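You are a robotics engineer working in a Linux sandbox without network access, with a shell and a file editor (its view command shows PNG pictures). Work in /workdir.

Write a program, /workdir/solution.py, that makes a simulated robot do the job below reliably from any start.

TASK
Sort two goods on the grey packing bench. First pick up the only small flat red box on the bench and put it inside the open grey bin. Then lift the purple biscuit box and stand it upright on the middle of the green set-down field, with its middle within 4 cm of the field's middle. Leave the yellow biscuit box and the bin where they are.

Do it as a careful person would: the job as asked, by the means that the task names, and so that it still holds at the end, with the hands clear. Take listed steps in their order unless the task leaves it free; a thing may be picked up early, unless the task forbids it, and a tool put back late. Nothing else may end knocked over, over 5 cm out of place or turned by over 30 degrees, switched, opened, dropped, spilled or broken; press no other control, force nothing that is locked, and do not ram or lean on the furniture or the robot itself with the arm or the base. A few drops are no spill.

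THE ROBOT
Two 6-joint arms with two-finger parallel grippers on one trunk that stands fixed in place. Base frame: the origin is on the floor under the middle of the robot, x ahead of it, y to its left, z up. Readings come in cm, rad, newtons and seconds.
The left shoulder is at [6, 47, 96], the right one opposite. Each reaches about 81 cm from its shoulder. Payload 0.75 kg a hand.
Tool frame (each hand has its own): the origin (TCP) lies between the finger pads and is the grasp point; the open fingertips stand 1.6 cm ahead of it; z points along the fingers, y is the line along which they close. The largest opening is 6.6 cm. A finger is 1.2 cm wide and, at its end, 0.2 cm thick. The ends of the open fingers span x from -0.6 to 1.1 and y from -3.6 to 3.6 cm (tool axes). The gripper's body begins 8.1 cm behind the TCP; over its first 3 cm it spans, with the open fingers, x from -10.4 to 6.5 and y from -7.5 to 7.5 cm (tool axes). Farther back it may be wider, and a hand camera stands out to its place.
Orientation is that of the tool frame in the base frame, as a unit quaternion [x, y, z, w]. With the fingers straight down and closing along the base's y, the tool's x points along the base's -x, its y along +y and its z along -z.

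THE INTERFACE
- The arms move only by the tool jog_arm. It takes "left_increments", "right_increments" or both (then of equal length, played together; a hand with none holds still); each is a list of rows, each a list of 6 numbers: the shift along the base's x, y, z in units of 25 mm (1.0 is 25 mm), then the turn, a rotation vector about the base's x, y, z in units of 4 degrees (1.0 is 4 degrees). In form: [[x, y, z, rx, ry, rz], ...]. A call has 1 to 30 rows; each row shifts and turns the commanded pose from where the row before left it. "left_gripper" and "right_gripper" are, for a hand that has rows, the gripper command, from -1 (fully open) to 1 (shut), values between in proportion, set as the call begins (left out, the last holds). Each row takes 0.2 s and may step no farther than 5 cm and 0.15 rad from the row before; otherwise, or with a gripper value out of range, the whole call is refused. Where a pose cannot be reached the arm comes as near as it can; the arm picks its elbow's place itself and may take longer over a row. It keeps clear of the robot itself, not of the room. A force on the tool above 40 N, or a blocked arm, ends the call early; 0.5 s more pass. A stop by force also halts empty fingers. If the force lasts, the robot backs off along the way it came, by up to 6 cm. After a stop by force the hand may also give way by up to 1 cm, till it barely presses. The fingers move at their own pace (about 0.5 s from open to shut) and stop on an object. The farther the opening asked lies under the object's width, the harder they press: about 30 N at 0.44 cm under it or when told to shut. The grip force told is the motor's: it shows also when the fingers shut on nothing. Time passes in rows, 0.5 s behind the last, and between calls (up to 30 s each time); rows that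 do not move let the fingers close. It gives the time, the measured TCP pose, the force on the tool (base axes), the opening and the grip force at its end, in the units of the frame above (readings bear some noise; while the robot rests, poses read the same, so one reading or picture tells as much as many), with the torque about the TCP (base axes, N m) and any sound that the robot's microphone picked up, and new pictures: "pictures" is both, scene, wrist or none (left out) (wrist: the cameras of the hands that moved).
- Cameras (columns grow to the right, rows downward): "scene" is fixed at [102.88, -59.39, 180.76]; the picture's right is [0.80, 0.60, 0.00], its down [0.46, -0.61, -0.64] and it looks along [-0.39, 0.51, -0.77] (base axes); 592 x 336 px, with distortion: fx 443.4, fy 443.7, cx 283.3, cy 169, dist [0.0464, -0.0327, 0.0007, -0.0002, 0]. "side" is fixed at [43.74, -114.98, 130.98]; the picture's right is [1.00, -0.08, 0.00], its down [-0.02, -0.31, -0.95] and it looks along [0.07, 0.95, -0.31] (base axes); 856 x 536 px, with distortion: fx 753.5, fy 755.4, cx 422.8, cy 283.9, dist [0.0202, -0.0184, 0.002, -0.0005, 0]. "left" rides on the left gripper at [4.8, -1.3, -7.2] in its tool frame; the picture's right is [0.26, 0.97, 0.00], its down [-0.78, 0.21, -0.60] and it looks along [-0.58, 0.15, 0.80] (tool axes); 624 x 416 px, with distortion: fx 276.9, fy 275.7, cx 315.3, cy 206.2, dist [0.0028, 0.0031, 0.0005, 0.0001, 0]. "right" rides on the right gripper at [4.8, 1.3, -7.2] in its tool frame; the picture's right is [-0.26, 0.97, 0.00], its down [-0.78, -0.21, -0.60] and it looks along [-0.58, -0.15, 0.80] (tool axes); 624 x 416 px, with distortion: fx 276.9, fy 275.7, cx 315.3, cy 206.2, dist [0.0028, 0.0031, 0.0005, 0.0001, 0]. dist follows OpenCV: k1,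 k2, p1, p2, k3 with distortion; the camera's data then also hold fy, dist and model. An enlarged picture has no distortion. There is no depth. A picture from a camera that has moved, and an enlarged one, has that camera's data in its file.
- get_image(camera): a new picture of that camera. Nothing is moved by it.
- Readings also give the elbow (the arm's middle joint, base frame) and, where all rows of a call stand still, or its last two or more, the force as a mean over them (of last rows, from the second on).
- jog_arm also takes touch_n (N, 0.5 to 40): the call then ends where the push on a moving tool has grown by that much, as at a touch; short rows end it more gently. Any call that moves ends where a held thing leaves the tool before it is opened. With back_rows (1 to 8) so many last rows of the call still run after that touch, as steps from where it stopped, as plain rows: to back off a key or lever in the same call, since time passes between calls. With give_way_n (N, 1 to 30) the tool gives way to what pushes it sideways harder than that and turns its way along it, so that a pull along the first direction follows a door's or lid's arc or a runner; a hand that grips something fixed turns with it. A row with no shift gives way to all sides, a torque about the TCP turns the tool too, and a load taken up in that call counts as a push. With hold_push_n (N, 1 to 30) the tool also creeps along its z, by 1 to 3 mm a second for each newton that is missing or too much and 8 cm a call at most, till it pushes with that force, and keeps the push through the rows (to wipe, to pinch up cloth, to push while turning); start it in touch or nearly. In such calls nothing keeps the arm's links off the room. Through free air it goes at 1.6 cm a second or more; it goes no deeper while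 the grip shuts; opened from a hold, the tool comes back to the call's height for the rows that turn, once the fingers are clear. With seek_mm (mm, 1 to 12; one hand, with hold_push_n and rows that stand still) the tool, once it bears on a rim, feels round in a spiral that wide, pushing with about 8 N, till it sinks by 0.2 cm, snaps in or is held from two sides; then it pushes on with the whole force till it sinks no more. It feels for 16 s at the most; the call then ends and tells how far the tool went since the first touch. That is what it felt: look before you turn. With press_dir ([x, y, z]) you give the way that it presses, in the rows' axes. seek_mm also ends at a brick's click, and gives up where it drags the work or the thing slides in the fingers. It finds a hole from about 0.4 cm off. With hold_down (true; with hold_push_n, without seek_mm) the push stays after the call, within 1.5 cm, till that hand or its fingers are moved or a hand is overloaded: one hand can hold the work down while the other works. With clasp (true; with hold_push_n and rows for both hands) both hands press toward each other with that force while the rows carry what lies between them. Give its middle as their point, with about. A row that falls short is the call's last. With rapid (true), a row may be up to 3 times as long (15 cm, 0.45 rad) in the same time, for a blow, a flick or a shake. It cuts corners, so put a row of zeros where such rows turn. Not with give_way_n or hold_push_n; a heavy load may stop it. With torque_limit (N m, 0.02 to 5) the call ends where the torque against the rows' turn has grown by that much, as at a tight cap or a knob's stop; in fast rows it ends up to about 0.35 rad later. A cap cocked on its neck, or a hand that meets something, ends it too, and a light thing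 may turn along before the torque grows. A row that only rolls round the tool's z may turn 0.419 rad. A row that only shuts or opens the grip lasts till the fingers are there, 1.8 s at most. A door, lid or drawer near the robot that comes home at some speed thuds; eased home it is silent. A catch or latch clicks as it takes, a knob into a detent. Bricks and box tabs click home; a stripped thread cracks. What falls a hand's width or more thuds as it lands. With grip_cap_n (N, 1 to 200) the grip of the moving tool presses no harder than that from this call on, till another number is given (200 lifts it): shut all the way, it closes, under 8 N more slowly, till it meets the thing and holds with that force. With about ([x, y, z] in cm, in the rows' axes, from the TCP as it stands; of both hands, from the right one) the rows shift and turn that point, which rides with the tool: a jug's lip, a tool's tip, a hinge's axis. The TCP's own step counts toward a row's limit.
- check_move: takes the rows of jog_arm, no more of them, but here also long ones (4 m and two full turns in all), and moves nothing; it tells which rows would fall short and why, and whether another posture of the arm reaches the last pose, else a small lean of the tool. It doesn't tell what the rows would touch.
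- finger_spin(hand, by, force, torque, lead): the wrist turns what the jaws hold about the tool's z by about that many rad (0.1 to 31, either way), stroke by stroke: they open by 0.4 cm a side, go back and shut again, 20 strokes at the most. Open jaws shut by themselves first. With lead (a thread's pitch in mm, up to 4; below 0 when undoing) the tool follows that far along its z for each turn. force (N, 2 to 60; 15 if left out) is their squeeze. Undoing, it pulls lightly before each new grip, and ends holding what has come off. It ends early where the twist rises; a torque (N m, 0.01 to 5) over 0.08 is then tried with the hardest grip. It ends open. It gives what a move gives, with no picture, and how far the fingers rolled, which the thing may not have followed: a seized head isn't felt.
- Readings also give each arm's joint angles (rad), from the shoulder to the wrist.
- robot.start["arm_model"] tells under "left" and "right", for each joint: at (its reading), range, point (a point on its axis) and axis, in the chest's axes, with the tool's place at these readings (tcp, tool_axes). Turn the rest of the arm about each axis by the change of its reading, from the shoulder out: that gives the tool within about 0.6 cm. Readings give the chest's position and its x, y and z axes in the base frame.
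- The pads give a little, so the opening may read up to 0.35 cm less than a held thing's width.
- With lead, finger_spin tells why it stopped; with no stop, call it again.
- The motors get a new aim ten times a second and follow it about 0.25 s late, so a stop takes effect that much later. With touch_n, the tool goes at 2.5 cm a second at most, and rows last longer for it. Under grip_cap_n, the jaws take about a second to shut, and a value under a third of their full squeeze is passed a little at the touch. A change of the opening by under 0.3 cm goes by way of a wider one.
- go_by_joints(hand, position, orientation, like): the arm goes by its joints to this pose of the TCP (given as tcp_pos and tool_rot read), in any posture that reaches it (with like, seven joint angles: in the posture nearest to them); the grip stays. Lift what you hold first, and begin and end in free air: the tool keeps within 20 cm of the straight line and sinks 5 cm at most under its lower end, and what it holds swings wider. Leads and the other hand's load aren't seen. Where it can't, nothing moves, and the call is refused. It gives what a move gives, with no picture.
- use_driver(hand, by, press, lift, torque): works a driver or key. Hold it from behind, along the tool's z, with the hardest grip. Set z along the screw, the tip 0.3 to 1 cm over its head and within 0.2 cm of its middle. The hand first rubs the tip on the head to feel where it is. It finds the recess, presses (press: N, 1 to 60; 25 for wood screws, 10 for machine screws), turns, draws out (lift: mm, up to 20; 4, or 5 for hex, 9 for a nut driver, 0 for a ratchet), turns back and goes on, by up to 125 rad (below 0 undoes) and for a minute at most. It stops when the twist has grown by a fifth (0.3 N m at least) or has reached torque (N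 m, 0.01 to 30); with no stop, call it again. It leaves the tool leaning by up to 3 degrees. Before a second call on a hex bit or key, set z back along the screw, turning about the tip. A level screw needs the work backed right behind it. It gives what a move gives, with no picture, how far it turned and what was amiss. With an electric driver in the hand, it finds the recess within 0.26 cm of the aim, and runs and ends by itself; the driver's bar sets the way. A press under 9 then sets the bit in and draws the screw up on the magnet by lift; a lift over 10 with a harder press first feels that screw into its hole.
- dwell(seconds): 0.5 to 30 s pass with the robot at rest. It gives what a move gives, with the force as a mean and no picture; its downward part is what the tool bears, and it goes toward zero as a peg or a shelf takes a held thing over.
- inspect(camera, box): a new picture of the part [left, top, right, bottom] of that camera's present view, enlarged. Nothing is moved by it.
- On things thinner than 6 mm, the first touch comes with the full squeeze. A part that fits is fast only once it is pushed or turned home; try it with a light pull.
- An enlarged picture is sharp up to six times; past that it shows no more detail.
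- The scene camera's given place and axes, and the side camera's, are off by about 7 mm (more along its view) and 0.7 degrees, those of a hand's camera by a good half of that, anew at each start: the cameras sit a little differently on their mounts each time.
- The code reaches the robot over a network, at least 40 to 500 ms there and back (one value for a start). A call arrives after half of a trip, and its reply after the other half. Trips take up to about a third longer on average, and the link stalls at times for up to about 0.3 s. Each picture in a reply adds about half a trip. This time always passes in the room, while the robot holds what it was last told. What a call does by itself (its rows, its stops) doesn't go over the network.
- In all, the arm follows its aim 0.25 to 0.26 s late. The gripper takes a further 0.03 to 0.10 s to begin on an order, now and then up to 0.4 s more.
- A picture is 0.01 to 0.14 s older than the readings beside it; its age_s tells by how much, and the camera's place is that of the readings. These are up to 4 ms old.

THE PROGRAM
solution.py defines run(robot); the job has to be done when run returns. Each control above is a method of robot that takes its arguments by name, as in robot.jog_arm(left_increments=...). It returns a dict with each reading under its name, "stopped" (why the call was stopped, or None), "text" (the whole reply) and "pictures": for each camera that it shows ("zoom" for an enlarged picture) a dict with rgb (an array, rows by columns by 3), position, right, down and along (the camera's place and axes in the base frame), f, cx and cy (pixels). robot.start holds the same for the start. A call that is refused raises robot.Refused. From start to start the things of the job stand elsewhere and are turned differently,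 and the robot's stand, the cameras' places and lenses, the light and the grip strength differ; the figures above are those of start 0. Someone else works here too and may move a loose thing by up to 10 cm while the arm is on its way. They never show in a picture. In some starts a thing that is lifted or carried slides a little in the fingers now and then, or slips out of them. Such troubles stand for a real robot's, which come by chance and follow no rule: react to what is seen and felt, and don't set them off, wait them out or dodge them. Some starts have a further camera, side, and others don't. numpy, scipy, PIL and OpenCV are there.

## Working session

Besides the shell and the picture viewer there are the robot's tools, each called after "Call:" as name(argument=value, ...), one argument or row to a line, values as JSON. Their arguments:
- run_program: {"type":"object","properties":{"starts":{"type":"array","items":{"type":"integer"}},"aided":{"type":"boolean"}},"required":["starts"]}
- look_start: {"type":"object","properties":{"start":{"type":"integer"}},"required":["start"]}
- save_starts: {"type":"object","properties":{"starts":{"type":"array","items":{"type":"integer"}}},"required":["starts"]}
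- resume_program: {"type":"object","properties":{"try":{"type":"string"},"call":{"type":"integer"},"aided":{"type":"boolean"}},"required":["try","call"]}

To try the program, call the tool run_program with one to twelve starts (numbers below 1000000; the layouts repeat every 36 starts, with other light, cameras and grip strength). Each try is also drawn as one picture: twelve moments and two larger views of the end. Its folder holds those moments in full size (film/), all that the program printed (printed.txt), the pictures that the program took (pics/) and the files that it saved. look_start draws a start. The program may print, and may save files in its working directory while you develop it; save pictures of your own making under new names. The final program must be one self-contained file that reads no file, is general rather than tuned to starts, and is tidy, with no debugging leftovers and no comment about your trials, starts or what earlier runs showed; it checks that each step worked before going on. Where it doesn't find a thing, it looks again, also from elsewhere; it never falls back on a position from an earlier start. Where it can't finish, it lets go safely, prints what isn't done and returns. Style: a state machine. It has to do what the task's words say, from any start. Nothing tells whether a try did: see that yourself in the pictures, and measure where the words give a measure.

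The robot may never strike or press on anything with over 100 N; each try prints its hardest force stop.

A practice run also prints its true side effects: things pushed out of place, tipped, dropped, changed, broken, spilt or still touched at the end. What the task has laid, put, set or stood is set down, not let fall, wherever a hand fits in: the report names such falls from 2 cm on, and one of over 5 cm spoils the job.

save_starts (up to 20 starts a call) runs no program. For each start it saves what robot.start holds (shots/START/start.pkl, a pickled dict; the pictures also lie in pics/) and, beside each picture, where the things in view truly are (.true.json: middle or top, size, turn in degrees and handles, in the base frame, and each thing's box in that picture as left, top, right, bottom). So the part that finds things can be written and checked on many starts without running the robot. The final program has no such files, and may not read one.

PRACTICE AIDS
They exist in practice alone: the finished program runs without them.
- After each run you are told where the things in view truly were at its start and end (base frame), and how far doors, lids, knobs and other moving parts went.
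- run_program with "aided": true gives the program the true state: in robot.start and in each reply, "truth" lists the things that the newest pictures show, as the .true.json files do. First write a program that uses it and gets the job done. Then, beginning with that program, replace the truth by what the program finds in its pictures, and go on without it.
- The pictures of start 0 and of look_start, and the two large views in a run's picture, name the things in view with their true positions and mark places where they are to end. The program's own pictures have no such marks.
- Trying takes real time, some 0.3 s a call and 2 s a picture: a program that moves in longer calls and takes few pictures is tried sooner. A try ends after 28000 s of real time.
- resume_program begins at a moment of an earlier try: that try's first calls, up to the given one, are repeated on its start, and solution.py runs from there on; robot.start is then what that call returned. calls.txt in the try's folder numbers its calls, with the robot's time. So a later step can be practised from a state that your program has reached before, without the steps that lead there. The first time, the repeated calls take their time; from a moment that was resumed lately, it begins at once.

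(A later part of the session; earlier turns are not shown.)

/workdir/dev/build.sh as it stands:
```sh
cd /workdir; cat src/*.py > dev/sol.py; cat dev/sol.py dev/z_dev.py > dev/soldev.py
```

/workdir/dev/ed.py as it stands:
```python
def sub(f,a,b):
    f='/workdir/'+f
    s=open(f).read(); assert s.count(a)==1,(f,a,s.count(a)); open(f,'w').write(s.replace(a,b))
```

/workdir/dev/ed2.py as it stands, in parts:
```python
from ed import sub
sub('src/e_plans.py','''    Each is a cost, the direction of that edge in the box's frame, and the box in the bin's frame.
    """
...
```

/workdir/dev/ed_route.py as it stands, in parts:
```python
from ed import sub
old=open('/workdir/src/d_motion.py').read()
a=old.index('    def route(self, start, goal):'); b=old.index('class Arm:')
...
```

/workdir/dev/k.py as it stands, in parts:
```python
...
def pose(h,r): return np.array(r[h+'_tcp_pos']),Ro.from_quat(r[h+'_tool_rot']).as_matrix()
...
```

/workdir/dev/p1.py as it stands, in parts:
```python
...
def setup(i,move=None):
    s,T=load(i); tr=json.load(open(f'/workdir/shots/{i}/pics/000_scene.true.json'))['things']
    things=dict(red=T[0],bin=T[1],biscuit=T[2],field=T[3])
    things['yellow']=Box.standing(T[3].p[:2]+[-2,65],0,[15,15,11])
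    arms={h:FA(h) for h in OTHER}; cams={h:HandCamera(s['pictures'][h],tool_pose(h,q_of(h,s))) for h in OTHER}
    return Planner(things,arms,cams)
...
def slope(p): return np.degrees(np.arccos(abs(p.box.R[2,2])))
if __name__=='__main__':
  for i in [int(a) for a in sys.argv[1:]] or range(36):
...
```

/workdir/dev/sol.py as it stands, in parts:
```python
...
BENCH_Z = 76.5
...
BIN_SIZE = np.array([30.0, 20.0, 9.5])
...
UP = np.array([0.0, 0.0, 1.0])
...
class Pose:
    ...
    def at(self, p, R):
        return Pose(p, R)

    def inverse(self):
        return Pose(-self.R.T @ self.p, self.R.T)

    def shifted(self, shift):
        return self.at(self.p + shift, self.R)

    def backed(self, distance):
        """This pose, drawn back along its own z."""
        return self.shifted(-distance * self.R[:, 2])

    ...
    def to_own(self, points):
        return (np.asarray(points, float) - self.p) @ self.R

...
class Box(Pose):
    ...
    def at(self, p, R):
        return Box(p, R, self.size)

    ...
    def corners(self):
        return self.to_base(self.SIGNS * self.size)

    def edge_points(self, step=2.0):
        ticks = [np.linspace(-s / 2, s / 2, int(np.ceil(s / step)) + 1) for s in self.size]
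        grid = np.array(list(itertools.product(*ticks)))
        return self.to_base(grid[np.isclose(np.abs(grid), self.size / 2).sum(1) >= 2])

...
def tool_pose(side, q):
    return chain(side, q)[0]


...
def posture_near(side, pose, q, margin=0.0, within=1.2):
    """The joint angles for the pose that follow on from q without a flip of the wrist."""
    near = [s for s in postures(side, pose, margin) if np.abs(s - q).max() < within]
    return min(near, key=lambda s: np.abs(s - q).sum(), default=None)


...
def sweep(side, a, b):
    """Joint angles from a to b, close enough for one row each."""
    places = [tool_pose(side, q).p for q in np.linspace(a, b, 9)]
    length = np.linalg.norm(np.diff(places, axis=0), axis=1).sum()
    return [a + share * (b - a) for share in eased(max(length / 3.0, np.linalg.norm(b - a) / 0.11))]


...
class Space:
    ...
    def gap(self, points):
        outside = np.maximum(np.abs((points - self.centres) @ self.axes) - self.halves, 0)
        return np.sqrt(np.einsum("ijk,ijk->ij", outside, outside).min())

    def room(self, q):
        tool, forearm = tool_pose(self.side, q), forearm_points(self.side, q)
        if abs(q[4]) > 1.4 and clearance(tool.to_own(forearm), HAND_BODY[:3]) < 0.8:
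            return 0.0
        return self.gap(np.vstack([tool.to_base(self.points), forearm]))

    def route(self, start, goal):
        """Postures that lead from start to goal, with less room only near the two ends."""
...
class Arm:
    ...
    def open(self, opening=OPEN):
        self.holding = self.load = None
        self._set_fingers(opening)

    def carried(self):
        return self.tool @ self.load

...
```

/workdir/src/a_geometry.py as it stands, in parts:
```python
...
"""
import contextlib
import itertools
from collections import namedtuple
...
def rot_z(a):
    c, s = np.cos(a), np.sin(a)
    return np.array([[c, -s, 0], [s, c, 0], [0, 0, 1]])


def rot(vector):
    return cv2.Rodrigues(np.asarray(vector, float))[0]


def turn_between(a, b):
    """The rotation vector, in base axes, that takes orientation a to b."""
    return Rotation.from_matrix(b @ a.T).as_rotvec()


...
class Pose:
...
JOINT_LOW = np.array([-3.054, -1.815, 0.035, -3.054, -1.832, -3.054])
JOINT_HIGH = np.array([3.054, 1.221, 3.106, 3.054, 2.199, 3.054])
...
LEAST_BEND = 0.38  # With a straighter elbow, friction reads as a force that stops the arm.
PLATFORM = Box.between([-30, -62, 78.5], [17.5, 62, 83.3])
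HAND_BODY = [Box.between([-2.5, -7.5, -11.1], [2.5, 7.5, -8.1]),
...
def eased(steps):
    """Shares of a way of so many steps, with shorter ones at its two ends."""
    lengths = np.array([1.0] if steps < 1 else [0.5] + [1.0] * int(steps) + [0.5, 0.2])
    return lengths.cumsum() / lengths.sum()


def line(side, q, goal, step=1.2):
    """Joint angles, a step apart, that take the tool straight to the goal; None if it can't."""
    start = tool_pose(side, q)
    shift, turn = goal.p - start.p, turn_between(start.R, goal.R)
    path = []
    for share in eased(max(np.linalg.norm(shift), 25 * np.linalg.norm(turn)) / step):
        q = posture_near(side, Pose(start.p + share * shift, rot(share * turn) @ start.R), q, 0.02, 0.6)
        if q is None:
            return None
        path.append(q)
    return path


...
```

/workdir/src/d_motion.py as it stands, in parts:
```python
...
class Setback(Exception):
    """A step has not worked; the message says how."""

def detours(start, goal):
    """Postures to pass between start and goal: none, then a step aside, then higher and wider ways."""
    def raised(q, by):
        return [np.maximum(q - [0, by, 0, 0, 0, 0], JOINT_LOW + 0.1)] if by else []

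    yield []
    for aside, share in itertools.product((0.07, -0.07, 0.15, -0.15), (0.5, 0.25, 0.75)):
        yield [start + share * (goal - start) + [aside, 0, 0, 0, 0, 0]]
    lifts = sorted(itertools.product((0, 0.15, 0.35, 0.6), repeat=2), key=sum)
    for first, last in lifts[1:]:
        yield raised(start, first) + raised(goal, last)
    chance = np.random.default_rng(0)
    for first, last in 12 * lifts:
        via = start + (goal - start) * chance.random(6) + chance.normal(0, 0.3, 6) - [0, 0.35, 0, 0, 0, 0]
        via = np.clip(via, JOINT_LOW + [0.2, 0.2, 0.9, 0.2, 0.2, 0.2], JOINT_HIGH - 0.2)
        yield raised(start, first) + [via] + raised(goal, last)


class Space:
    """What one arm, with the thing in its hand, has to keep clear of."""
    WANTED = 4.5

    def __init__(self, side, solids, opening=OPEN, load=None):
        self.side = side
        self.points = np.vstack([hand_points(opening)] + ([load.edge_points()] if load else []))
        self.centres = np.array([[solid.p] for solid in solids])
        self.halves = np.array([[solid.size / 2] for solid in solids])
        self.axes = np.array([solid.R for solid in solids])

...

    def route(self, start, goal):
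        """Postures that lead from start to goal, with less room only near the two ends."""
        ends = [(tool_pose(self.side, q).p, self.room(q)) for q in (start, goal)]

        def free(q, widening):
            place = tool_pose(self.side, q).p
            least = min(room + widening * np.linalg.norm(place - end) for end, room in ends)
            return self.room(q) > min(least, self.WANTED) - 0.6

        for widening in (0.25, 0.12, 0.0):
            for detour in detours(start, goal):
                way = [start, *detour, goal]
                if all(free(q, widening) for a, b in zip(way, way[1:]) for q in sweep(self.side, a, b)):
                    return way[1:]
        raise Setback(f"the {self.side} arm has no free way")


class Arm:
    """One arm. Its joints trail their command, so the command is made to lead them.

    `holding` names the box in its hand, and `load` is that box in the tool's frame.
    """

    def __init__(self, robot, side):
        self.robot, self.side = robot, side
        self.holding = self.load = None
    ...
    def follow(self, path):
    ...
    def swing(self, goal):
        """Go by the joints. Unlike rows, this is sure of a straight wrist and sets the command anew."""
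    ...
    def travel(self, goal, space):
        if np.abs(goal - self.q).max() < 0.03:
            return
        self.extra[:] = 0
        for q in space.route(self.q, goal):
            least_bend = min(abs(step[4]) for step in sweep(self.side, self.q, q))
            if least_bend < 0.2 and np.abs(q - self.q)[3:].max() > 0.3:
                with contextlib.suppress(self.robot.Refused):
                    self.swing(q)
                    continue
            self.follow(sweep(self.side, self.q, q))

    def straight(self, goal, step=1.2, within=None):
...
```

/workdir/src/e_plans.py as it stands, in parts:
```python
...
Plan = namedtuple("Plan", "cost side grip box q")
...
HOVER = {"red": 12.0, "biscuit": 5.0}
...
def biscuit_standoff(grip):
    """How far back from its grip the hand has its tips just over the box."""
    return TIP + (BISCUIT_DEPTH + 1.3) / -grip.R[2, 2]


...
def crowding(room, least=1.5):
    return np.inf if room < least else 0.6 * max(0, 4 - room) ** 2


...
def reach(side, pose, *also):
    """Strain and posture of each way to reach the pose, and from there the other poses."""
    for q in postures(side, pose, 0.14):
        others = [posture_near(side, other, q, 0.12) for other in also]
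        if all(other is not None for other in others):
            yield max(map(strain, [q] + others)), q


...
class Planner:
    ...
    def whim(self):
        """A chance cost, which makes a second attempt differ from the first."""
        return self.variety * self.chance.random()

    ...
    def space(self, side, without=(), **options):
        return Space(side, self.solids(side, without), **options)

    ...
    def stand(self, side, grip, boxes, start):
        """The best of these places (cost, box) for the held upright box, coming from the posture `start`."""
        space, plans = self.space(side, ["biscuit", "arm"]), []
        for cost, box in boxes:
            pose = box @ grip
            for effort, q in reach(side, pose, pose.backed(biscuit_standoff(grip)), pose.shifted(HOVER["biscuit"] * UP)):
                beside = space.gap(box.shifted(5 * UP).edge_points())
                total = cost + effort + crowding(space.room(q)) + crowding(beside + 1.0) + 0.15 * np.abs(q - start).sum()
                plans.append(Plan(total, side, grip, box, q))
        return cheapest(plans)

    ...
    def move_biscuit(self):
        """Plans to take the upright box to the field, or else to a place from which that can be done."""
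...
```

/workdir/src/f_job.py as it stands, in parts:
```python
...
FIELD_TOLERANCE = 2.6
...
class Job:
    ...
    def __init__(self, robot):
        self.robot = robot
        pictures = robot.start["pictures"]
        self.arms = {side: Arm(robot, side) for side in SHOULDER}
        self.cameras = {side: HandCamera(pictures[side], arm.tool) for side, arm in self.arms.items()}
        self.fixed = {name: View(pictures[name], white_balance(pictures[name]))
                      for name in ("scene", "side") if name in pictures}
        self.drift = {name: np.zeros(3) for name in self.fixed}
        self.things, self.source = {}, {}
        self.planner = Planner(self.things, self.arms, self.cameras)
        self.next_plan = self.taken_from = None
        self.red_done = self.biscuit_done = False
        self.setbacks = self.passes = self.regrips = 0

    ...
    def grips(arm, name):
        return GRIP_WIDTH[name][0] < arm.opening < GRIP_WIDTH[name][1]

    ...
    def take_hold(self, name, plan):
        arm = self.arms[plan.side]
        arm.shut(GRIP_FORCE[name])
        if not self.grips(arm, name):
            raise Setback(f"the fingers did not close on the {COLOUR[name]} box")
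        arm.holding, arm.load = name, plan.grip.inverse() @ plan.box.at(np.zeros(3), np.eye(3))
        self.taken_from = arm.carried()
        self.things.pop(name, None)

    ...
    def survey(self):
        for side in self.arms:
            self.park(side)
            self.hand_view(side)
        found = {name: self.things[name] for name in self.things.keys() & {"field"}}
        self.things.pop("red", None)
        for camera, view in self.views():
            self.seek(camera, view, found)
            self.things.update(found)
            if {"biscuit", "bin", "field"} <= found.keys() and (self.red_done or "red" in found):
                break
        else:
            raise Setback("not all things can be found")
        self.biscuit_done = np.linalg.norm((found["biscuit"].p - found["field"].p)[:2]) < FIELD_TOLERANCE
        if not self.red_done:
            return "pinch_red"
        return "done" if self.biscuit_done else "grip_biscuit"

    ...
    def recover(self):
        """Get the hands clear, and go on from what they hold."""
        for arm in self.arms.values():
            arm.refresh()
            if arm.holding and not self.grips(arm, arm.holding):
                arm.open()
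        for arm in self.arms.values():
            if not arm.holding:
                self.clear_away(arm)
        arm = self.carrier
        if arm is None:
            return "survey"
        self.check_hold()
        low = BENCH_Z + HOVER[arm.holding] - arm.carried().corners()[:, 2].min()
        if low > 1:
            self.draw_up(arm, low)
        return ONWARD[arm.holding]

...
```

```bash
cd /workdir/dev && cat > ed3.py <<'E'
from ed import sub
sub('src/e_plans.py','''            for effort, q in reach(side, pose, pose.backed(biscuit_standoff(grip)), pose.shifted(HOVER["biscuit"] * UP)):
                beside = space.gap(box.shifted(5 * UP).edge_points())
                total = cost + effort + crowding(space.room(q)) + crowding(beside + 1.0) + 0.15 * np.abs(q - start).sum()
                plans.append(Plan(total, side, grip, box, q))
''','''            cost += crowding(space.gap(box.shifted(5 * UP).edge_points()) + 1.0) + self.whim()
            over = pose.shifted(HOVER["biscuit"] * UP)
            for effort, q in reach(side, pose, pose.backed(biscuit_standoff(grip)), over):
                effort += crowding(space.room(q)) + 0.15 * np.abs(q - start).sum()
                plans.append(Plan(cost + effort, side, grip, box, q))
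''')
sub('src/f_job.py','''        self.next_plan = self.taken_from = None
''','''        self.next_plan = self.taken_from = self.fallen = None
''')
sub('src/f_job.py','''        self.taken_from = arm.carried()
''','''        self.taken_from, self.fallen = arm.carried(), None
''')
sub('src/f_job.py','''            if arm.holding and not self.grips(arm, arm.holding):
                arm.open()
''','''            if arm.holding and not self.grips(arm, arm.holding):
                self.fallen = arm.holding
                arm.open()
''')
sub('src/f_job.py','''        self.biscuit_done = np.linalg.norm((found["biscuit"].p - found["field"].p)[:2]) < FIELD_TOLERANCE
''','''        off_middle = np.linalg.norm((found["biscuit"].p - found["field"].p)[:2])
        self.biscuit_done = off_middle < FIELD_TOLERANCE and self.fallen != "biscuit"
''')
E
python ed3.py; sh build.sh; cat > p4.py <<'E'
from p1 import *
def carry_stats(P,take,put):
    load=take.grip.inverse()@take.box.at(np.zeros(3),np.eye(3))
    a=posture_near(take.side,(take.box@take.grip).shifted(5*UP),take.q); b=posture_near(put.side,(put.box@put.grip).shifted(5*UP),put.q)
    keep=P.things.pop('biscuit'); sp=P.space(take.side,opening=5.85,load=load); P.things['biscuit']=keep
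    t=time.time(); way=sp.route(a,b); t=time.time()-t
    qs=[q for u,v in zip([a]+way,way) for q in sweep(take.side,u,v)]
    bs=[tool_pose(take.side,q)@load for q in qs]; tub=P.things['bin']
    hi=max(x.corners()[:,2].min() for x in bs)-BENCH_Z; tilt=max(np.degrees(np.arccos(min(1,x.R[2,2]))) for x in bs)
    over=sum((np.abs(tub.to_own(x.edge_points())[:,:2])<BIN_SIZE[:2]/2).all(1).any() for x in bs)
    return 'vias %d rows %d high %.0f tilt %.0f overbin %d room %.1f t %.0f'%(len(way)-1,len(qs),hi,tilt,over,min(sp.room(q) for q in qs),t)
if __name__=='__main__':
  for i in [int(a) for a in sys.argv[1:]] or range(36):
    P=setup(i); del P.things['red']; out='%2d B%s bin%s %4.0f F%s '%(i,P.things['biscuit'].p[:2].round(),P.things['bin'].p[:2].round(),np.degrees(P.things['bin'].yaw),P.things['field'].p[:2].round())
    for k in range(3):
        take,put=P.move_biscuit()
        out+='\n      '*(k>0)+take.side[0]+' '+carry_stats(P,take,put)
        if np.linalg.norm((put.box.p-P.things['field'].p)[:2])<3: break
        P.things['biscuit']=put.box
    print(out,flush=True)
E
(python p4.py $(seq 0 17) > /tmp/p1a.txt &  python p4.py $(seq 18 35) > /tmp/p1b.txt; wait); cat /tmp/p1a.txt /tmp/p1b.txt
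```

```text
 0 B[52. -6.] bin[71. 24.] -101 F[ 64. -13.] r vias 0 rows 8 high 5 tilt 1 overbin 0 room 2.7 t 0
 1 B[ 47. -21.] bin[48.  9.]  -95 F[ 60. -18.] r vias 0 rows 13 high 5 tilt 3 overbin 0 room 2.7 t 0
 2 B[ 34. -23.] bin[65.  8.]  178 F[ 64. -18.] r vias 1 rows 27 high 9 tilt 16 overbin 0 room 2.7 t 0
 3 B[48. -2.] bin[50. 22.]  117 F[ 60. -23.] r vias 0 rows 10 high 5 tilt 0 overbin 0 room 2.7 t 0
 4 B[ 34. -18.] bin[42. 13.] -108 F[ 60. -23.] r vias 0 rows 15 high 6 tilt 1 overbin 0 room 2.6 t 0
 5 B[ 48. -29.] bin[65. 10.]  -24 F[ 60. -18.] r vias 0 rows 17 high 5 tilt 2 overbin 0 room 2.7 t 0
 6 B[ 27. -20.] bin[34. 16.]  175 F[ 54. -13.] r vias 1 rows 21 high 13 tilt 9 overbin 0 room 3.3 t 0
 7 B[42. -3.] bin[54. 38.]   72 F[ 60. -13.] r vias 0 rows 13 high 5 tilt 4 overbin 0 room 3.5 t 0
 8 B[ 34. -25.] bin[48. 11.]   87 F[ 60. -13.] r vias 1 rows 20 high 5 tilt 2 overbin 0 room 3.5 t 0
 9 B[52. -1.] bin[52. 25.] -150 F[ 60. -18.] l vias 0 rows 5 high 5 tilt 0 overbin 0 room 4.9 t 0
      r vias 0 rows 13 high 5 tilt 3 overbin 0 room 2.7 t 0
10 B[ 38. -22.] bin[62.  2.]  107 F[ 64. -23.] r vias 2 rows 41 high 38 tilt 28 overbin 0 room 2.7 t 3
11 B[29. -7.] bin[36. 16.] -178 F[ 54. -13.] r vias 0 rows 11 high 5 tilt 0 overbin 0 room 3.5 t 0
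12 B[ 37. -16.] bin[59. 19.]   71 F[ 64. -18.] r vias 0 rows 16 high 6 tilt 1 overbin 0 room 2.7 t 0
13 B[29.  5.] bin[40. 30.]  132 F[ 54. -23.] l vias 0 rows 11 high 5 tilt 1 overbin 0 room 4.5 t 0
      r vias 0 rows 13 high 5 tilt 0 overbin 0 room 5.0 t 0
14 B[46. -8.] bin[57. 29.] -133 F[ 64. -23.] r vias 0 rows 11 high 5 tilt 1 overbin 0 room 2.7 t 0
15 B[42. -8.] bin[44. 34.]  -41 F[ 60. -18.] r vias 0 rows 9 high 5 tilt 0 overbin 0 room 3.5 t 0
16 B[ 28. -13.] bin[45. 26.]  -45 F[ 54. -18.] r vias 0 rows 19 high 5 tilt 4 overbin 0 room 2.6 t 0
17 B[38. -6.] bin[51. 22.]   16 F[ 60. -18.] r vias 0 rows 11 high 5 tilt 0 overbin 0 room 2.7 t 0
18 B[ 53. -16.] bin[52. 26.]  -55 F[ 64. -23.] r vias 0 rows 8 high 5 tilt 1 overbin 0 room 2.5 t 0
19 B[ 31. -31.] bin[45. 11.]  107 F[ 60. -18.] r vias 1 rows 33 high 14 tilt 27 overbin 0 room 2.7 t 0
20 B[ 35. -27.] bin[59.  8.]  -30 F[ 60. -23.] r vias 0 rows 16 high 6 tilt 0 overbin 0 room 2.6 t 0
21 B[ 46. -18.] bin[46. 31.]    3 F[ 60. -18.] r vias 0 rows 12 high 5 tilt 0 overbin 0 room 2.7 t 0
22 B[ 48. -14.] bin[57. 21.] -126 F[ 64. -13.] r vias 1 rows 18 high 12 tilt 9 overbin 0 room 2.7 t 0
23 B[47. -3.] bin[46. 28.] -118 F[ 60. -23.] r vias 0 rows 10 high 5 tilt 0 overbin 0 room 2.6 t 0
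24 B[41. -9.] bin[45. 17.]  -70 F[ 60. -18.] r vias 0 rows 10 high 5 tilt 0 overbin 0 room 2.7 t 0
25 B[55. -5.] bin[56. 16.]  -15 F[ 64. -18.] r vias 0 rows 8 high 5 tilt 0 overbin 0 room 2.7 t 0
26 B[ 43. -12.] bin[49. 18.]  149 F[ 64. -18.] r vias 0 rows 14 high 5 tilt 1 overbin 0 room 2.7 t 0
27 B[ 52. -17.] bin[62. 22.]   84 F[ 60. -13.] r vias 0 rows 9 high 5 tilt 0 overbin 0 room 2.7 t 0
28 B[ 36. -25.] bin[63. 15.]  -49 F[ 60. -18.] r vias 1 rows 26 high 10 tilt 15 overbin 0 room 2.7 t 0
29 B[ 39. -14.] bin[44. 20.] -173 F[ 60. -23.] r vias 0 rows 11 high 5 tilt 0 overbin 0 room 2.6 t 0
30 B[25. -7.] bin[35. 17.]   -9 F[ 54. -13.] r vias 1 rows 30 high 11 tilt 13 overbin 0 room 1.9 t 0
31 B[53.  0.] bin[42. 28.]   42 F[ 60. -18.] l vias 1 rows 20 high 12 tilt 9 overbin 0 room 3.0 t 0
      r vias 0 rows 13 high 5 tilt 0 overbin 0 room 2.7 t 0
32 B[ 36. -13.] bin[46. 13.]  167 F[ 64. -18.] r vias 0 rows 16 high 5 tilt 4 overbin 0 room 2.7 t 0
33 B[ 40. -19.] bin[46. 21.] -113 F[ 64. -23.] r vias 0 rows 15 high 5 tilt 1 overbin 0 room 2.7 t 0
34 B[ 33. -31.] bin[48.  9.]   66 F[ 54. -18.] r vias 0 rows 15 high 7 tilt 0 overbin 0 room 2.6 t 0
35 B[34. -6.] bin[39. 16.]  167 F[ 54. -13.] r vias 0 rows 14 high 5 tilt 2 overbin 0 room 2.6 t 0
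```

```bash
cd /workdir/dev && cat > ed4.py <<'E'
from ed import sub
sub('src/a_geometry.py','''def line(side, q, goal, step=1.2):
    """Joint angles, a step apart, that take the tool straight to the goal; None if it can't."""
    start = tool_pose(side, q)
    shift, turn = goal.p - start.p, turn_between(start.R, goal.R)
    path = []
    for share in eased(max(np.linalg.norm(shift), 25 * np.linalg.norm(turn)) / step):
        q = posture_near(side, Pose(start.p + share * shift, rot(share * turn) @ start.R), q, 0.02, 0.6)
''','''def line(side, q, goal, step=1.2, bow=np.zeros(3)):
    """Joint angles, a step apart, that take the tool to the goal, straight or in a bow; None if it can't."""
    start = tool_pose(side, q)
    shift, turn = goal.p - start.p, turn_between(start.R, goal.R)
    path = []
    for share in eased(max(np.linalg.norm(shift) + 2 * np.linalg.norm(bow), 25 * np.linalg.norm(turn)) / step):
        place = start.p + share * shift + 4 * share * (1 - share) * bow
        q = posture_near(side, Pose(place, rot(share * turn) @ start.R), q, 0.02, 0.6)
''')
s=open('/workdir/src/d_motion.py').read()
a=s.index('def detours('); b=s.index('class Space:')
s=s[:a]+'''def low_ways(side, start, goal):
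    """Ways of one leg on which the tool turns evenly and hardly rises: straight, or bowed to one side."""
    end = tool_pose(side, goal)
    dx, dy, _ = end.p - tool_pose(side, start).p
    for rise, aside in itertools.product((0.0, 2.0), (0, 2.5, -2.5, 5, -5, 8, -8, 12, -12)):
        leg = line(side, start, end, 2.8, rot_z(np.arctan2(dy, dx)) @ [0, aside, rise])
        if leg and np.allclose(leg[-1], goal, atol=0.01) and min(abs(q[4]) for q in leg) > STRAIGHT_WRIST:
            yield [leg]


def joint_ways(side, start, goal):
    """Ways whose legs go by the joints: the direct one, then higher ones, then wider ones."""
    def raised(q, by):
        return [np.maximum(q - [0, by, 0, 0, 0, 0], JOINT_LOW + 0.1)] if by else []

    lifts = sorted(itertools.product((0, 0.15, 0.35, 0.6), repeat=2), key=sum)
    chance = np.random.default_rng(0)
    for attempt, (first, last) in enumerate(15 * lifts):
        via = start + (goal - start) * chance.random(6) + chance.normal(0, 0.3, 6) - [0, 0.35, 0, 0, 0, 0]
        via = np.clip(via, JOINT_LOW + [0.2, 0.2, 0.9, 0.2, 0.2, 0.2], JOINT_HIGH - 0.2)
        stops = [start] + raised(start, first) + [via] * (attempt >= len(lifts)) + raised(goal, last) + [goal]
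        yield [sweep(side, a, b) for a, b in zip(stops, stops[1:])]


'''+s[b:]
a=s.index('    def route(self, start, goal):'); b=s.index('class Arm:')
s=s[:a]+'''    def route(self, start, goal):
        """Legs, each a list of postures, that lead from start to goal with less room only near the two ends."""
        ends = [(tool_pose(self.side, q).p, self.room(q)) for q in (start, goal)]

        def free(q, widening):
            place = tool_pose(self.side, q).p
            least = min(room + widening * np.linalg.norm(place - end) for end, room in ends)
            return self.room(q) > min(least, self.WANTED) - 0.6

        kinds = [(low_ways, 0.25), (low_ways, 0.12)] if self.loaded else []
        for ways, widening in kinds + [(joint_ways, 0.25), (joint_ways, 0.12), (joint_ways, 0.0)]:
            for legs in ways(self.side, start, goal):
                if all(free(q, widening) for leg in legs for q in leg):
                    return legs
        raise Setback(f"the {self.side} arm has no free way")


'''+s[b:]
open('/workdir/src/d_motion.py','w').write(s)
sub('src/d_motion.py','''        self.side = side
        self.points =''','''        self.side, self.loaded = side, load is not None
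        self.points =''')
sub('src/d_motion.py','''        for q in space.route(self.q, goal):
            least_bend = min(abs(step[4]) for step in sweep(self.side, self.q, q))
            if least_bend < 0.2 and np.abs(q - self.q)[3:].max() > 0.3:
                with contextlib.suppress(self.robot.Refused):
                    self.swing(q)
                    continue
            self.follow(sweep(self.side, self.q, q))
''','''        for leg in space.route(self.q, goal):
            if min(abs(q[4]) for q in leg) > STRAIGHT_WRIST or np.abs(leg[-1] - self.q)[3:].max() < 0.3:
                self.follow(leg)
                continue
            try:
                self.swing(leg[-1])
            except self.robot.Refused:
                self.follow(sweep(self.side, self.q, leg[-1]))
''')
sub('src/a_geometry.py','import contextlib\n','')
sub('src/a_geometry.py','''PLATFORM =''','''STRAIGHT_WRIST = 0.2  # With less bend than this, rows may spin the wrist the wrong way round.
PLATFORM =''')
E
python ed4.py; grep -n contextlib ../src/*.py; sh build.sh; sed -i 's/qs=\[q for u,v in zip(\[a\]+way,way) for q in sweep(take.side,u,v)\]/qs=[q for leg in way for q in leg]/' p4.py
(python p4.py $(seq 0 17) > /tmp/p1a.txt &  python p4.py $(seq 18 35) > /tmp/p1b.txt; wait); cat /tmp/p1a.txt /tmp/p1b.txt | grep -v "high [56] tilt [012] " 
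```

```text
(no output)
```

```bash
cd /workdir/dev && cat /tmp/p1a.txt /tmp/p1b.txt | sed 's/.*\] //' | tr '\n' ';' | sed 's/vias //g; s/overbin 0//g'
```

```text
r 0 rows 8 high 5 tilt 0  room 2.7 t 0;r 0 rows 9 high 5 tilt 0  room 2.7 t 0;r 0 rows 19 high 5 tilt 0  room 2.7 t 0;r 0 rows 11 high 5 tilt 0  room 2.7 t 0;r 0 rows 12 high 5 tilt 0  room 2.6 t 0;r 0 rows 10 high 5 tilt 0  room 2.7 t 0;r 0 rows 15 high 5 tilt 0  room 3.3 t 0;r 0 rows 14 high 5 tilt 0  room 3.5 t 0;r 0 rows 16 high 5 tilt 0  room 3.3 t 0;l 0 rows 5 high 5 tilt 0  room 5.0 t 0;      r 0 rows 9 high 5 tilt 0  room 2.7 t 0;r 0 rows 24 high 5 tilt 0  room 2.7 t 0;r 0 rows 12 high 5 tilt 0  room 3.5 t 0;r 0 rows 12 high 5 tilt 0  room 2.6 t 0;l 0 rows 9 high 5 tilt 0  room 4.5 t 0;      r 0 rows 14 high 5 tilt 0  room 5.0 t 0;r 0 rows 11 high 5 tilt 0  room 2.7 t 0;r 0 rows 10 high 5 tilt 0  room 3.5 t 0;r 0 rows 12 high 5 tilt 0  room 2.6 t 0;r 0 rows 11 high 5 tilt 0  room 2.7 t 0;r 0 rows 7 high 5 tilt 0  room 2.5 t 0;r 0 rows 26 high 5 tilt 0  room 2.7 t 0;r 0 rows 11 high 5 tilt 0  room 2.6 t 0;r 0 rows 7 high 5 tilt 0  room 2.7 t 0;r 0 rows 10 high 5 tilt 0  room 2.7 t 0;r 0 rows 11 high 5 tilt 0  room 2.6 t 0;r 0 rows 10 high 5 tilt 0  room 2.7 t 0;r 0 rows 8 high 5 tilt 0  room 2.7 t 0;r 0 rows 10 high 5 tilt 0  room 2.6 t 0;r 0 rows 6 high 5 tilt 0  room 2.7 t 0;r 0 rows 19 high 5 tilt 0  room 2.7 t 0;r 0 rows 11 high 5 tilt 0  room 2.6 t 0;r 0 rows 21 high 5 tilt 0  room 2.7 t 0;l 0 rows 11 high 5 tilt 0  room 3.0 t 0;      r 0 rows 13 high 5 tilt 0  room 2.7 t 0;r 0 rows 13 high 5 tilt 0  room 2.7 t 0;r 0 rows 11 high 5 tilt 0  room 2.7 t 0;r 0 rows 11 high 5 tilt 0  room 2.6 t 0;r 0 rows 12 high 5 tilt 0  room 2.7 t 0;
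```

```bash
cd /workdir && cp dev/soldev.py solution.py && cp dev/sol.py dev/sol022.py
```

```text
(no output)
```

Call:
run_program(
  starts=[146,154,152,149,153,144,163,174,172,150,157,175],
)

```text
start 146: the program ran to its end; ended at 311 s after 175 calls; force stops 0; side effects: none; picture: runs/022_start146/film.png
truly, at the start (base frame, cm): small red box middle [34.0, -23.2, 88.5], turned 163.0 degrees; grey order bin middle [65.3, 8.1, 81.2], turned 88.0 degrees; biscuit box middle [34.0, -23.2, 82.0], turned 73.0 degrees; green set-down field top [64.5, -18.0, 76.5], turned -90.0 degrees
truly, at the end (base frame, cm): small red box middle [61.6, 8.6, 78.0], turned 9.0 degrees; grey order bin middle [65.3, 8.1, 81.2], turned 88.0 degrees; biscuit box middle [65.2, -18.6, 82.0], turned 178.0 degrees; green set-down field top [64.5, -18.0, 76.5], turned -90.0 degrees
truly, parts that move: start button slides from 0 (shut) to 5 (open) mm: -0 at the start, -0 to -0 on the way, -0 at the end; stop button slides from 0 (shut) to 5 (open) mm: -0 at the start, -0 to -0 on the way, -0 at the end; jog button slides from 0 (shut) to 5 (open) mm: -0 at the start, -0 to -0 on the way, -0 at the end; reset button slides from 0 (shut) to 5 (open) mm: -0 at the start, -0 to -0 on the way, -0 at the end; shipping box lid turns from 0 (shut) to 112 (open) degrees: -0 at the start, -0 to -0 on the way, -0 at the end; main switch turns from 0 (shut) to 90 (open) degrees: 90 at the start, 90 to 90 on the way, 90 at the end; lane selector turns from -60 (shut) to 60 (open) degrees: -60 at the start, -60 to -60 on the way, -60 at the end; emergency stop knob slides from 0 (shut) to 13 (open) mm: 0 at the start, 0 to 0 on the way, 0 at the end
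The red box has slid in the fingers and is put back.
grip_biscuit: the purple box is no longer where the right hand saw it
The red box is in the bin and the purple box stands on the field.
su pir chl su pir chl ror par ror lar su grb re su grb chl stb su t=310

start 154: the program ran to its end; ended at 245 s after 124 calls; force stops 0; side effects: none; picture: runs/022_start154/film.png
truly, at the start (base frame, cm): small red box middle [38.0, -22.4, 88.5], turned -47.0 degrees; grey order bin middle [61.7, 2.4, 81.2], turned 17.0 degrees; biscuit box middle [38.0, -22.4, 82.0], turned -137.0 degrees; green set-down field top [64.5, -23.0, 76.5], turned -90.0 degrees
truly, at the end (base frame, cm): small red box middle [59.2, 4.6, 78.0], turned -81.0 degrees; grey order bin middle [61.7, 2.4, 81.2], turned 17.0 degrees; biscuit box middle [64.0, -24.2, 82.0], turned 178.0 degrees; green set-down field top [64.5, -23.0, 76.5], turned -90.0 degrees
truly, parts that move: start button slides from 0 (shut) to 5 (open) mm: -0 at the start, -0 to -0 on the way, -0 at the end; stop button slides from 0 (shut) to 5 (open) mm: -0 at the start, -0 to -0 on the way, -0 at the end; shipping box lid turns from 0 (shut) to 112 (open) degrees: -0 at the start, -0 to -0 on the way, -0 at the end; jog button slides from 0 (shut) to 5 (open) mm: -0 at the start, -0 to -0 on the way, -0 at the end; reset button slides from 0 (shut) to 5 (open) mm: -0 at the start, -0 to -0 on the way, -0 at the end; lane selector turns from -60 (shut) to 60 (open) degrees: -60 at the start, -60 to -60 on the way, -60 at the end
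The red box is in the bin and the purple box stands on the field.
su pir chl ror par ror lar su grb chl stb su t=243

start 152: the program ran to its end; ended at 191 s after 113 calls; force stops 0; side effects: none; picture: runs/022_start152/film.png
truly, at the start (base frame, cm): small red box middle [34.1, -24.7, 88.5], turned -175.0 degrees; grey order bin middle [47.6, 10.8, 81.2], turned -3.0 degrees; biscuit box middle [34.1, -24.7, 82.0], turned 95.0 degrees; green set-down field top [59.5, -13.0, 76.5], turned -90.0 degrees
truly, at the end (base frame, cm): small red box middle [45.8, 13.4, 78.0], turned -95.0 degrees; grey order bin middle [47.6, 10.8, 81.2], turned -3.0 degrees; biscuit box middle [59.7, -13.3, 82.0], turned 62.0 degrees; green set-down field top [59.5, -13.0, 76.5], turned -90.0 degrees; biscuit box middle [57.0, 44.3, 82.0], turned -84.0 degrees
truly, parts that move: start button slides from 0 (shut) to 5 (open) mm: -0 at the start, -0 to -0 on the way, -0 at the end; stop button slides from 0 (shut) to 5 (open) mm: -0 at the start, -0 to -0 on the way, -0 at the end; jog button slides from 0 (shut) to 5 (open) mm: -0 at the start, -0 to -0 on the way, -0 at the end; reset button slides from 0 (shut) to 5 (open) mm: -0 at the start, -0 to -0 on the way, -0 at the end; main switch turns from 0 (shut) to 90 (open) degrees: 90 at the start, 90 to 90 on the way, 90 at the end; shipping box lid turns from 0 (shut) to 112 (open) degrees: -0 at the start, -0 to -0 on the way, -0 at the end; lane selector turns from -60 (shut) to 60 (open) degrees: -60 at the start, -60 to -60 on the way, -60 at the end; emergency stop knob slides from 0 (shut) to 13 (open) mm: 0 at the start, 0 to 0 on the way, 0 at the end
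The red box is in the bin and the purple box stands on the field.
su pir chl ror par ror lar su grb chl stb su t=190

start 149: the program ran to its end; ended at 153 s after 83 calls; force stops 0; side effects: red box is still touched; picture: runs/022_start149/film.png
truly, at the start (base frame, cm): small red box middle [48.1, -28.8, 88.5], turned -44.0 degrees; grey order bin middle [64.8, 9.9, 81.2], turned -114.0 degrees; biscuit box middle [48.1, -28.8, 82.0], turned -134.0 degrees; green set-down field top [59.5, -18.0, 76.5], turned -90.0 degrees
truly, at the end (base frame, cm): small red box middle [29.6, 0.8, 99.8], turned 2.0 degrees; grey order bin middle [64.8, 9.9, 81.2], turned -114.0 degrees; biscuit box middle [48.1, -28.8, 82.0], turned -134.0 degrees; green set-down field top [59.5, -18.0, 76.5], turned -90.0 degrees
truly, parts that move: start button slides from 0 (shut) to 5 (open) mm: -0 at the start, -0 to -0 on the way, -0 at the end; shipping box lid turns from 0 (shut) to 112 (open) degrees: -0 at the start, -0 to -0 on the way, -0 at the end; stop button slides from 0 (shut) to 5 (open) mm: -0 at the start, -0 to -0 on the way, -0 at the end; jog button slides from 0 (shut) to 5 (open) mm: -0 at the start, -0 to -0 on the way, -0 at the end; main switch turns from 0 (shut) to 90 (open) degrees: 90 at the start, 90 to 90 on the way, 90 at the end; reset button slides from 0 (shut) to 5 (open) mm: -0 at the start, -0 to -0 on the way, -0 at the end; lane selector turns from -60 (shut) to 60 (open) degrees: -60 at the start, -60 to -60 on the way, -60 at the end
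recover: the right arm was stopped: it fell short
recover: the right arm was stopped: it fell short
give_up: the right arm was stopped: it fell short
give_up: the right arm was stopped: it fell short
give_up: the right arm was stopped: it fell short
The left hand has found no safe place for the red box.
Not done: the red box is not in the bin.
Not done: the purple box does not stand on the middle of the field.
su pir chl ror par re re re re re re re re re re re re giu re re re t=152

start 153: the program ran to its end; ended at 269 s after 180 calls; force stops 0; side effects: none; picture: runs/022_start153/film.png
truly, at the start (base frame, cm): small red box middle [52.3, -1.3, 88.5], turned 59.0 degrees; grey order bin middle [51.6, 25.1, 81.2], turned 120.0 degrees; biscuit box middle [52.3, -1.3, 82.0], turned -31.0 degrees; green set-down field top [59.5, -18.0, 76.5], turned -90.0 degrees
truly, at the end (base frame, cm): small red box middle [51.4, 22.7, 78.0], turned -154.0 degrees; grey order bin middle [51.6, 25.1, 81.2], turned 120.0 degrees; biscuit box middle [59.5, -18.5, 82.0], turned 0.0 degrees; green set-down field top [59.5, -18.0, 76.5], turned -90.0 degrees; biscuit box middle [57.0, 57.6, 82.0], turned -84.0 degrees
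truly, parts that move: jog button slides from 0 (shut) to 5 (open) mm: -0 at the start, -0 to -0 on the way, -0 at the end; reset button slides from 0 (shut) to 5 (open) mm: -0 at the start, -0 to -0 on the way, -0 at the end; stop button slides from 0 (shut) to 5 (open) mm: -0 at the start, -0 to -0 on the way, -0 at the end; emergency stop knob slides from 0 (shut) to 13 (open) mm: 0 at the start, 0 to 0 on the way, 0 at the end; front clamp lever turns from -25 (shut) to 25 (open) degrees: -25 at the start, -25 to -25 on the way, -25 at the end; start button slides from 0 (shut) to 5 (open) mm: -0 at the start, -0 to -0 on the way, -0 at the end; direction selector turns from -45 (shut) to 45 (open) degrees: 45 at the start, 45 to 45 on the way, 45 at the end; main switch turns from 0 (shut) to 90 (open) degrees: 90 at the start, 90 to 90 on the way, 90 at the end
The red box is in the bin and the purple box stands on the field.
su pir chl ror par ror lar su grb chl stb su grb chl stb su t=269

start 144: the program ran to its end; ended at 215 s after 120 calls; force stops 0; side effects: none; picture: runs/022_start144/film.png
truly, at the start (base frame, cm): small red box middle [52.2, -5.9, 88.5], turned 88.0 degrees; grey order bin middle [70.7, 23.5, 81.2], turned 169.0 degrees; biscuit box middle [52.2, -5.9, 82.0], turned -2.0 degrees; green set-down field top [64.5, -13.0, 76.5], turned -90.0 degrees
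truly, at the end (base frame, cm): small red box middle [71.4, 22.2, 78.0], turned -100.0 degrees; grey order bin middle [70.7, 23.5, 81.2], turned 169.0 degrees; biscuit box middle [64.8, -13.3, 82.0], turned 18.0 degrees; green set-down field top [64.5, -13.0, 76.5], turned -90.0 degrees
truly, parts that move: start button slides from 0 (shut) to 5 (open) mm: -0 at the start, -0 to -0 on the way, -0 at the end; stop button slides from 0 (shut) to 5 (open) mm: -0 at the start, -0 to -0 on the way, -0 at the end; shipping box lid turns from 0 (shut) to 112 (open) degrees: -0 at the start, -0 to -0 on the way, -0 at the end; jog button slides from 0 (shut) to 5 (open) mm: -0 at the start, -0 to -0 on the way, -0 at the end; main switch turns from 0 (shut) to 90 (open) degrees: 90 at the start, 90 to 90 on the way, 90 at the end; reset button slides from 0 (shut) to 5 (open) mm: -0 at the start, -0 to -0 on the way, -0 at the end; lane selector turns from -60 (shut) to 60 (open) degrees: -60 at the start, -60 to -60 on the way, -60 at the end
The red box is in the bin and the purple box stands on the field.
su pir chl ror par ror lar su grb chl stb su t=214

start 163: the program ran to its end; ended at 166 s after 102 calls; force stops 0; side effects: none; picture: runs/022_start163/film.png
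truly, at the start (base frame, cm): small red box middle [31.1, -30.8, 88.5], turned 119.0 degrees; grey order bin middle [45.2, 10.6, 81.2], turned 17.0 degrees; biscuit box middle [31.1, -30.8, 82.0], turned 29.0 degrees; green set-down field top [59.5, -18.0, 76.5], turned -90.0 degrees
truly, at the end (base frame, cm): small red box middle [46.8, 5.8, 78.0], turned 100.0 degrees; grey order bin middle [45.2, 10.6, 81.2], turned 17.0 degrees; biscuit box middle [59.2, -19.0, 82.0], turned 177.0 degrees; green set-down field top [59.5, -18.0, 76.5], turned -90.0 degrees
truly, parts that move: stop button slides from 0 (shut) to 5 (open) mm: -0 at the start, -0 to -0 on the way, -0 at the end; jog button slides from 0 (shut) to 5 (open) mm: -0 at the start, -0 to -0 on the way, -0 at the end; start button slides from 0 (shut) to 5 (open) mm: -0 at the start, -0 to -0 on the way, -0 at the end; reset button slides from 0 (shut) to 5 (open) mm: -0 at the start, -0 to -0 on the way, -0 at the end; emergency stop knob slides from 0 (shut) to 13 (open) mm: 0 at the start, 0 to 0 on the way, 0 at the end; shipping box lid turns from 0 (shut) to 112 (open) degrees: -0 at the start, -0 to -0 on the way, -0 at the end; main switch turns from 0 (shut) to 90 (open) degrees: 90 at the start, 90 to 90 on the way, 90 at the end; lane selector turns from -60 (shut) to 60 (open) degrees: -60 at the start, -60 to -60 on the way, -60 at the end
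The red box is in the bin and the purple box stands on the field.
su pir chl ror lar su grb chl stb su t=164

start 174: the program ran to its end; ended at 168 s after 113 calls; force stops 0; side effects: none; picture: runs/022_start174/film.png
truly, at the start (base frame, cm): small red box middle [25.0, -7.0, 88.5], turned 153.0 degrees; grey order bin middle [34.9, 17.0, 81.2], turned -99.0 degrees; biscuit box middle [25.0, -7.0, 82.0], turned 63.0 degrees; green set-down field top [54.5, -13.0, 76.5], turned -90.0 degrees
truly, at the end (base frame, cm): small red box middle [36.3, 17.9, 78.0], turned 178.0 degrees; grey order bin middle [34.9, 17.0, 81.2], turned -99.0 degrees; biscuit box middle [54.5, -13.2, 82.0], turned -1.0 degrees; green set-down field top [54.5, -13.0, 76.5], turned -90.0 degrees; biscuit box middle [45.4, 54.0, 82.0], turned -84.0 degrees
truly, parts that move: shipping box lid turns from 0 (shut) to 112 (open) degrees: -0 at the start, -0 to -0 on the way, -0 at the end; start button slides from 0 (shut) to 5 (open) mm: -0 at the start, -0 to -0 on the way, -0 at the end; stop button slides from 0 (shut) to 5 (open) mm: -0 at the start, -0 to -0 on the way, -0 at the end; main switch turns from 0 (shut) to 90 (open) degrees: 90 at the start, 90 to 90 on the way, 90 at the end; jog button slides from 0 (shut) to 5 (open) mm: -0 at the start, -0 to -0 on the way, -0 at the end; lane selector turns from -60 (shut) to 60 (open) degrees: -60 at the start, -60 to -60 on the way, -60 at the end; reset button slides from 0 (shut) to 5 (open) mm: -0 at the start, -0 to -0 on the way, -0 at the end
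The red box is in the bin and the purple box stands on the field.
su pir chl ror par ror lar su grb chl stb su t=167

start 172: the program ran to its end; ended at 264 s after 156 calls; force stops 0; side effects: none; picture: runs/022_start172/film.png
truly, at the start (base frame, cm): small red box middle [35.9, -24.6, 88.5], turned 161.0 degrees; grey order bin middle [63.4, 15.2, 81.2], turned -139.0 degrees; biscuit box middle [35.9, -24.6, 82.0], turned 71.0 degrees; green set-down field top [59.5, -18.0, 76.5], turned -90.0 degrees
truly, at the end (base frame, cm): small red box middle [60.3, 18.5, 78.0], turned 134.0 degrees; grey order bin middle [63.4, 15.2, 81.2], turned -139.0 degrees; biscuit box middle [59.1, -18.2, 82.0], turned -179.0 degrees; green set-down field top [59.5, -18.0, 76.5], turned -90.0 degrees; biscuit box middle [57.0, 43.2, 82.0], turned -84.0 degrees
truly, parts that move: start button slides from 0 (shut) to 5 (open) mm: -0 at the start, -0 to -0 on the way, -0 at the end; stop button slides from 0 (shut) to 5 (open) mm: -0 at the start, -0 to -0 on the way, -0 at the end; jog button slides from 0 (shut) to 5 (open) mm: -0 at the start, -0 to -0 on the way, -0 at the end; reset button slides from 0 (shut) to 5 (open) mm: -0 at the start, -0 to -0 on the way, -0 at the end; main switch turns from 0 (shut) to 90 (open) degrees: 90 at the start, 90 to 90 on the way, 90 at the end; lane selector turns from -60 (shut) to 60 (open) degrees: -60 at the start, -60 to -60 on the way, -60 at the end; shipping box lid turns from 0 (shut) to 112 (open) degrees: -0 at the start, -0 to -0 on the way, -0 at the end; emergency stop knob slides from 0 (shut) to 13 (open) mm: 0 at the start, 0 to 0 on the way, 0 at the end
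The red box has slid in the fingers and is put back.
The red box is in the bin and the purple box stands on the field.
su pir chl su pir chl ror par ror lar su grb chl stb su t=263

start 150: the program ran to its end; ended at 178 s after 118 calls; force stops 0; side effects: none; picture: runs/022_start150/film.png
truly, at the start (base frame, cm): small red box middle [27.2, -20.0, 88.5], turned -114.0 degrees; grey order bin middle [34.5, 16.1, 81.2], turned 85.0 degrees; biscuit box middle [27.2, -20.0, 82.0], turned 156.0 degrees; green set-down field top [54.5, -13.0, 76.5], turned -90.0 degrees
truly, at the end (base frame, cm): small red box middle [35.2, 18.0, 78.0], turned 178.0 degrees; grey order bin middle [34.5, 16.1, 81.2], turned 85.0 degrees; biscuit box middle [54.5, -12.3, 82.0], turned 74.0 degrees; green set-down field top [54.5, -13.0, 76.5], turned -90.0 degrees; biscuit box middle [48.1, 54.0, 82.0], turned -84.0 degrees
truly, parts that move: start button slides from 0 (shut) to 5 (open) mm: -0 at the start, -0 to -0 on the way, -0 at the end; stop button slides from 0 (shut) to 5 (open) mm: -0 at the start, -0 to -0 on the way, -0 at the end; jog button slides from 0 (shut) to 5 (open) mm: -0 at the start, -0 to -0 on the way, -0 at the end; shipping box lid turns from 0 (shut) to 112 (open) degrees: -0 at the start, -0 to -0 on the way, -0 at the end; main switch turns from 0 (shut) to 90 (open) degrees: 90 at the start, 90 to 90 on the way, 90 at the end; lane selector turns from -60 (shut) to 60 (open) degrees: -60 at the start, -60 to -60 on the way, -60 at the end; reset button slides from 0 (shut) to 5 (open) mm: -0 at the start, -0 to -0 on the way, -0 at the end
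The red box is in the bin and the purple box stands on the field.
su pir chl ror par ror lar su grb chl stb su t=178

start 157: the program ran to its end; ended at 475 s after 257 calls; force stops 0; side effects: none; picture: runs/022_start157/film.png
truly, at the start (base frame, cm): small red box middle [29.3, 5.2, 88.5], turned 70.0 degrees; grey order bin middle [40.0, 29.8, 81.2], turned 42.0 degrees; biscuit box middle [29.3, 5.2, 82.0], turned -20.0 degrees; green set-down field top [54.5, -23.0, 76.5], turned -90.0 degrees
truly, at the end (base frame, cm): small red box middle [40.3, 29.6, 78.0], turned -39.0 degrees; grey order bin middle [40.0, 29.8, 81.2], turned 42.0 degrees; biscuit box middle [54.2, -23.4, 82.0], turned -122.0 degrees; green set-down field top [54.5, -23.0, 76.5], turned -90.0 degrees; biscuit box middle [52.0, 60.1, 82.0], turned -84.0 degrees
truly, parts that move: shipping box lid turns from 0 (shut) to 112 (open) degrees: -0 at the start, -0 to -0 on the way, -0 at the end; start button slides from 0 (shut) to 5 (open) mm: -0 at the start, -0 to -0 on the way, -0 at the end; check scale tare button slides from 0 (shut) to 2 (open) mm: -0 at the start, -0 to -0 on the way, -0 at the end; stop button slides from 0 (shut) to 5 (open) mm: -0 at the start, -0 to -0 on the way, -0 at the end; main switch turns from 0 (shut) to 90 (open) degrees: 90 at the start, 90 to 90 on the way, 90 at the end; jog button slides from 0 (shut) to 5 (open) mm: -0 at the start, -0 to -0 on the way, -0 at the end; lane selector turns from -60 (shut) to 60 (open) degrees: -60 at the start, -60 to -60 on the way, -60 at the end
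pass_red: the red box is no longer where the left hand saw it
pass_red: the red box is no longer where the left hand saw it
recover: the left arm was stopped: it fell short
pass_red: the red box is no longer where the left hand saw it
recover: the left arm was stopped: it fell short
pass_red: the red box is no longer where the left hand saw it
The red box is in the bin and the purple box stands on the field.
su pir chl ror par re ror par re re ror par re re ror par re ror par ror lar su grb chl stb su grb chl stb su t=474

start 175: the program ran to its end; ended at 333 s after 190 calls; force stops 0; side effects: none; picture: runs/022_start175/film.png
truly, at the start (base frame, cm): small red box middle [53.1, 0.1, 88.5], turned 68.0 degrees; grey order bin middle [41.6, 28.2, 81.2], turned -48.0 degrees; biscuit box middle [53.1, 0.1, 82.0], turned -22.0 degrees; green set-down field top [59.5, -18.0, 76.5], turned -90.0 degrees
truly, at the end (base frame, cm): small red box middle [42.6, 27.5, 78.0], turned -140.0 degrees; grey order bin middle [41.6, 28.2, 81.2], turned -48.0 degrees; biscuit box middle [59.3, -19.0, 82.0], turned -3.0 degrees; green set-down field top [59.5, -18.0, 76.5], turned -90.0 degrees; biscuit box middle [57.0, 62.2, 82.0], turned -84.0 degrees
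truly, parts that move: shipping box lid turns from 0 (shut) to 112 (open) degrees: -0 at the start, -0 to -0 on the way, -0 at the end; start button slides from 0 (shut) to 5 (open) mm: -0 at the start, -0 to -0 on the way, -0 at the end; stop button slides from 0 (shut) to 5 (open) mm: -0 at the start, -0 to -0 on the way, -0 at the end; main switch turns from 0 (shut) to 90 (open) degrees: 90 at the start, 90 to 90 on the way, 90 at the end; jog button slides from 0 (shut) to 5 (open) mm: -0 at the start, -0 to -0 on the way, -0 at the end; lane selector turns from -60 (shut) to 60 (open) degrees: -60 at the start, -60 to -60 on the way, -60 at the end; reset button slides from 0 (shut) to 5 (open) mm: -0 at the start, -0 to -0 on the way, -0 at the end
grip_biscuit: the fingers did not close on the purple box
The red box is in the bin and the purple box stands on the field.
su pir chl ror par ror lar su grb re su grb chl stb su grb chl stb su t=333
```

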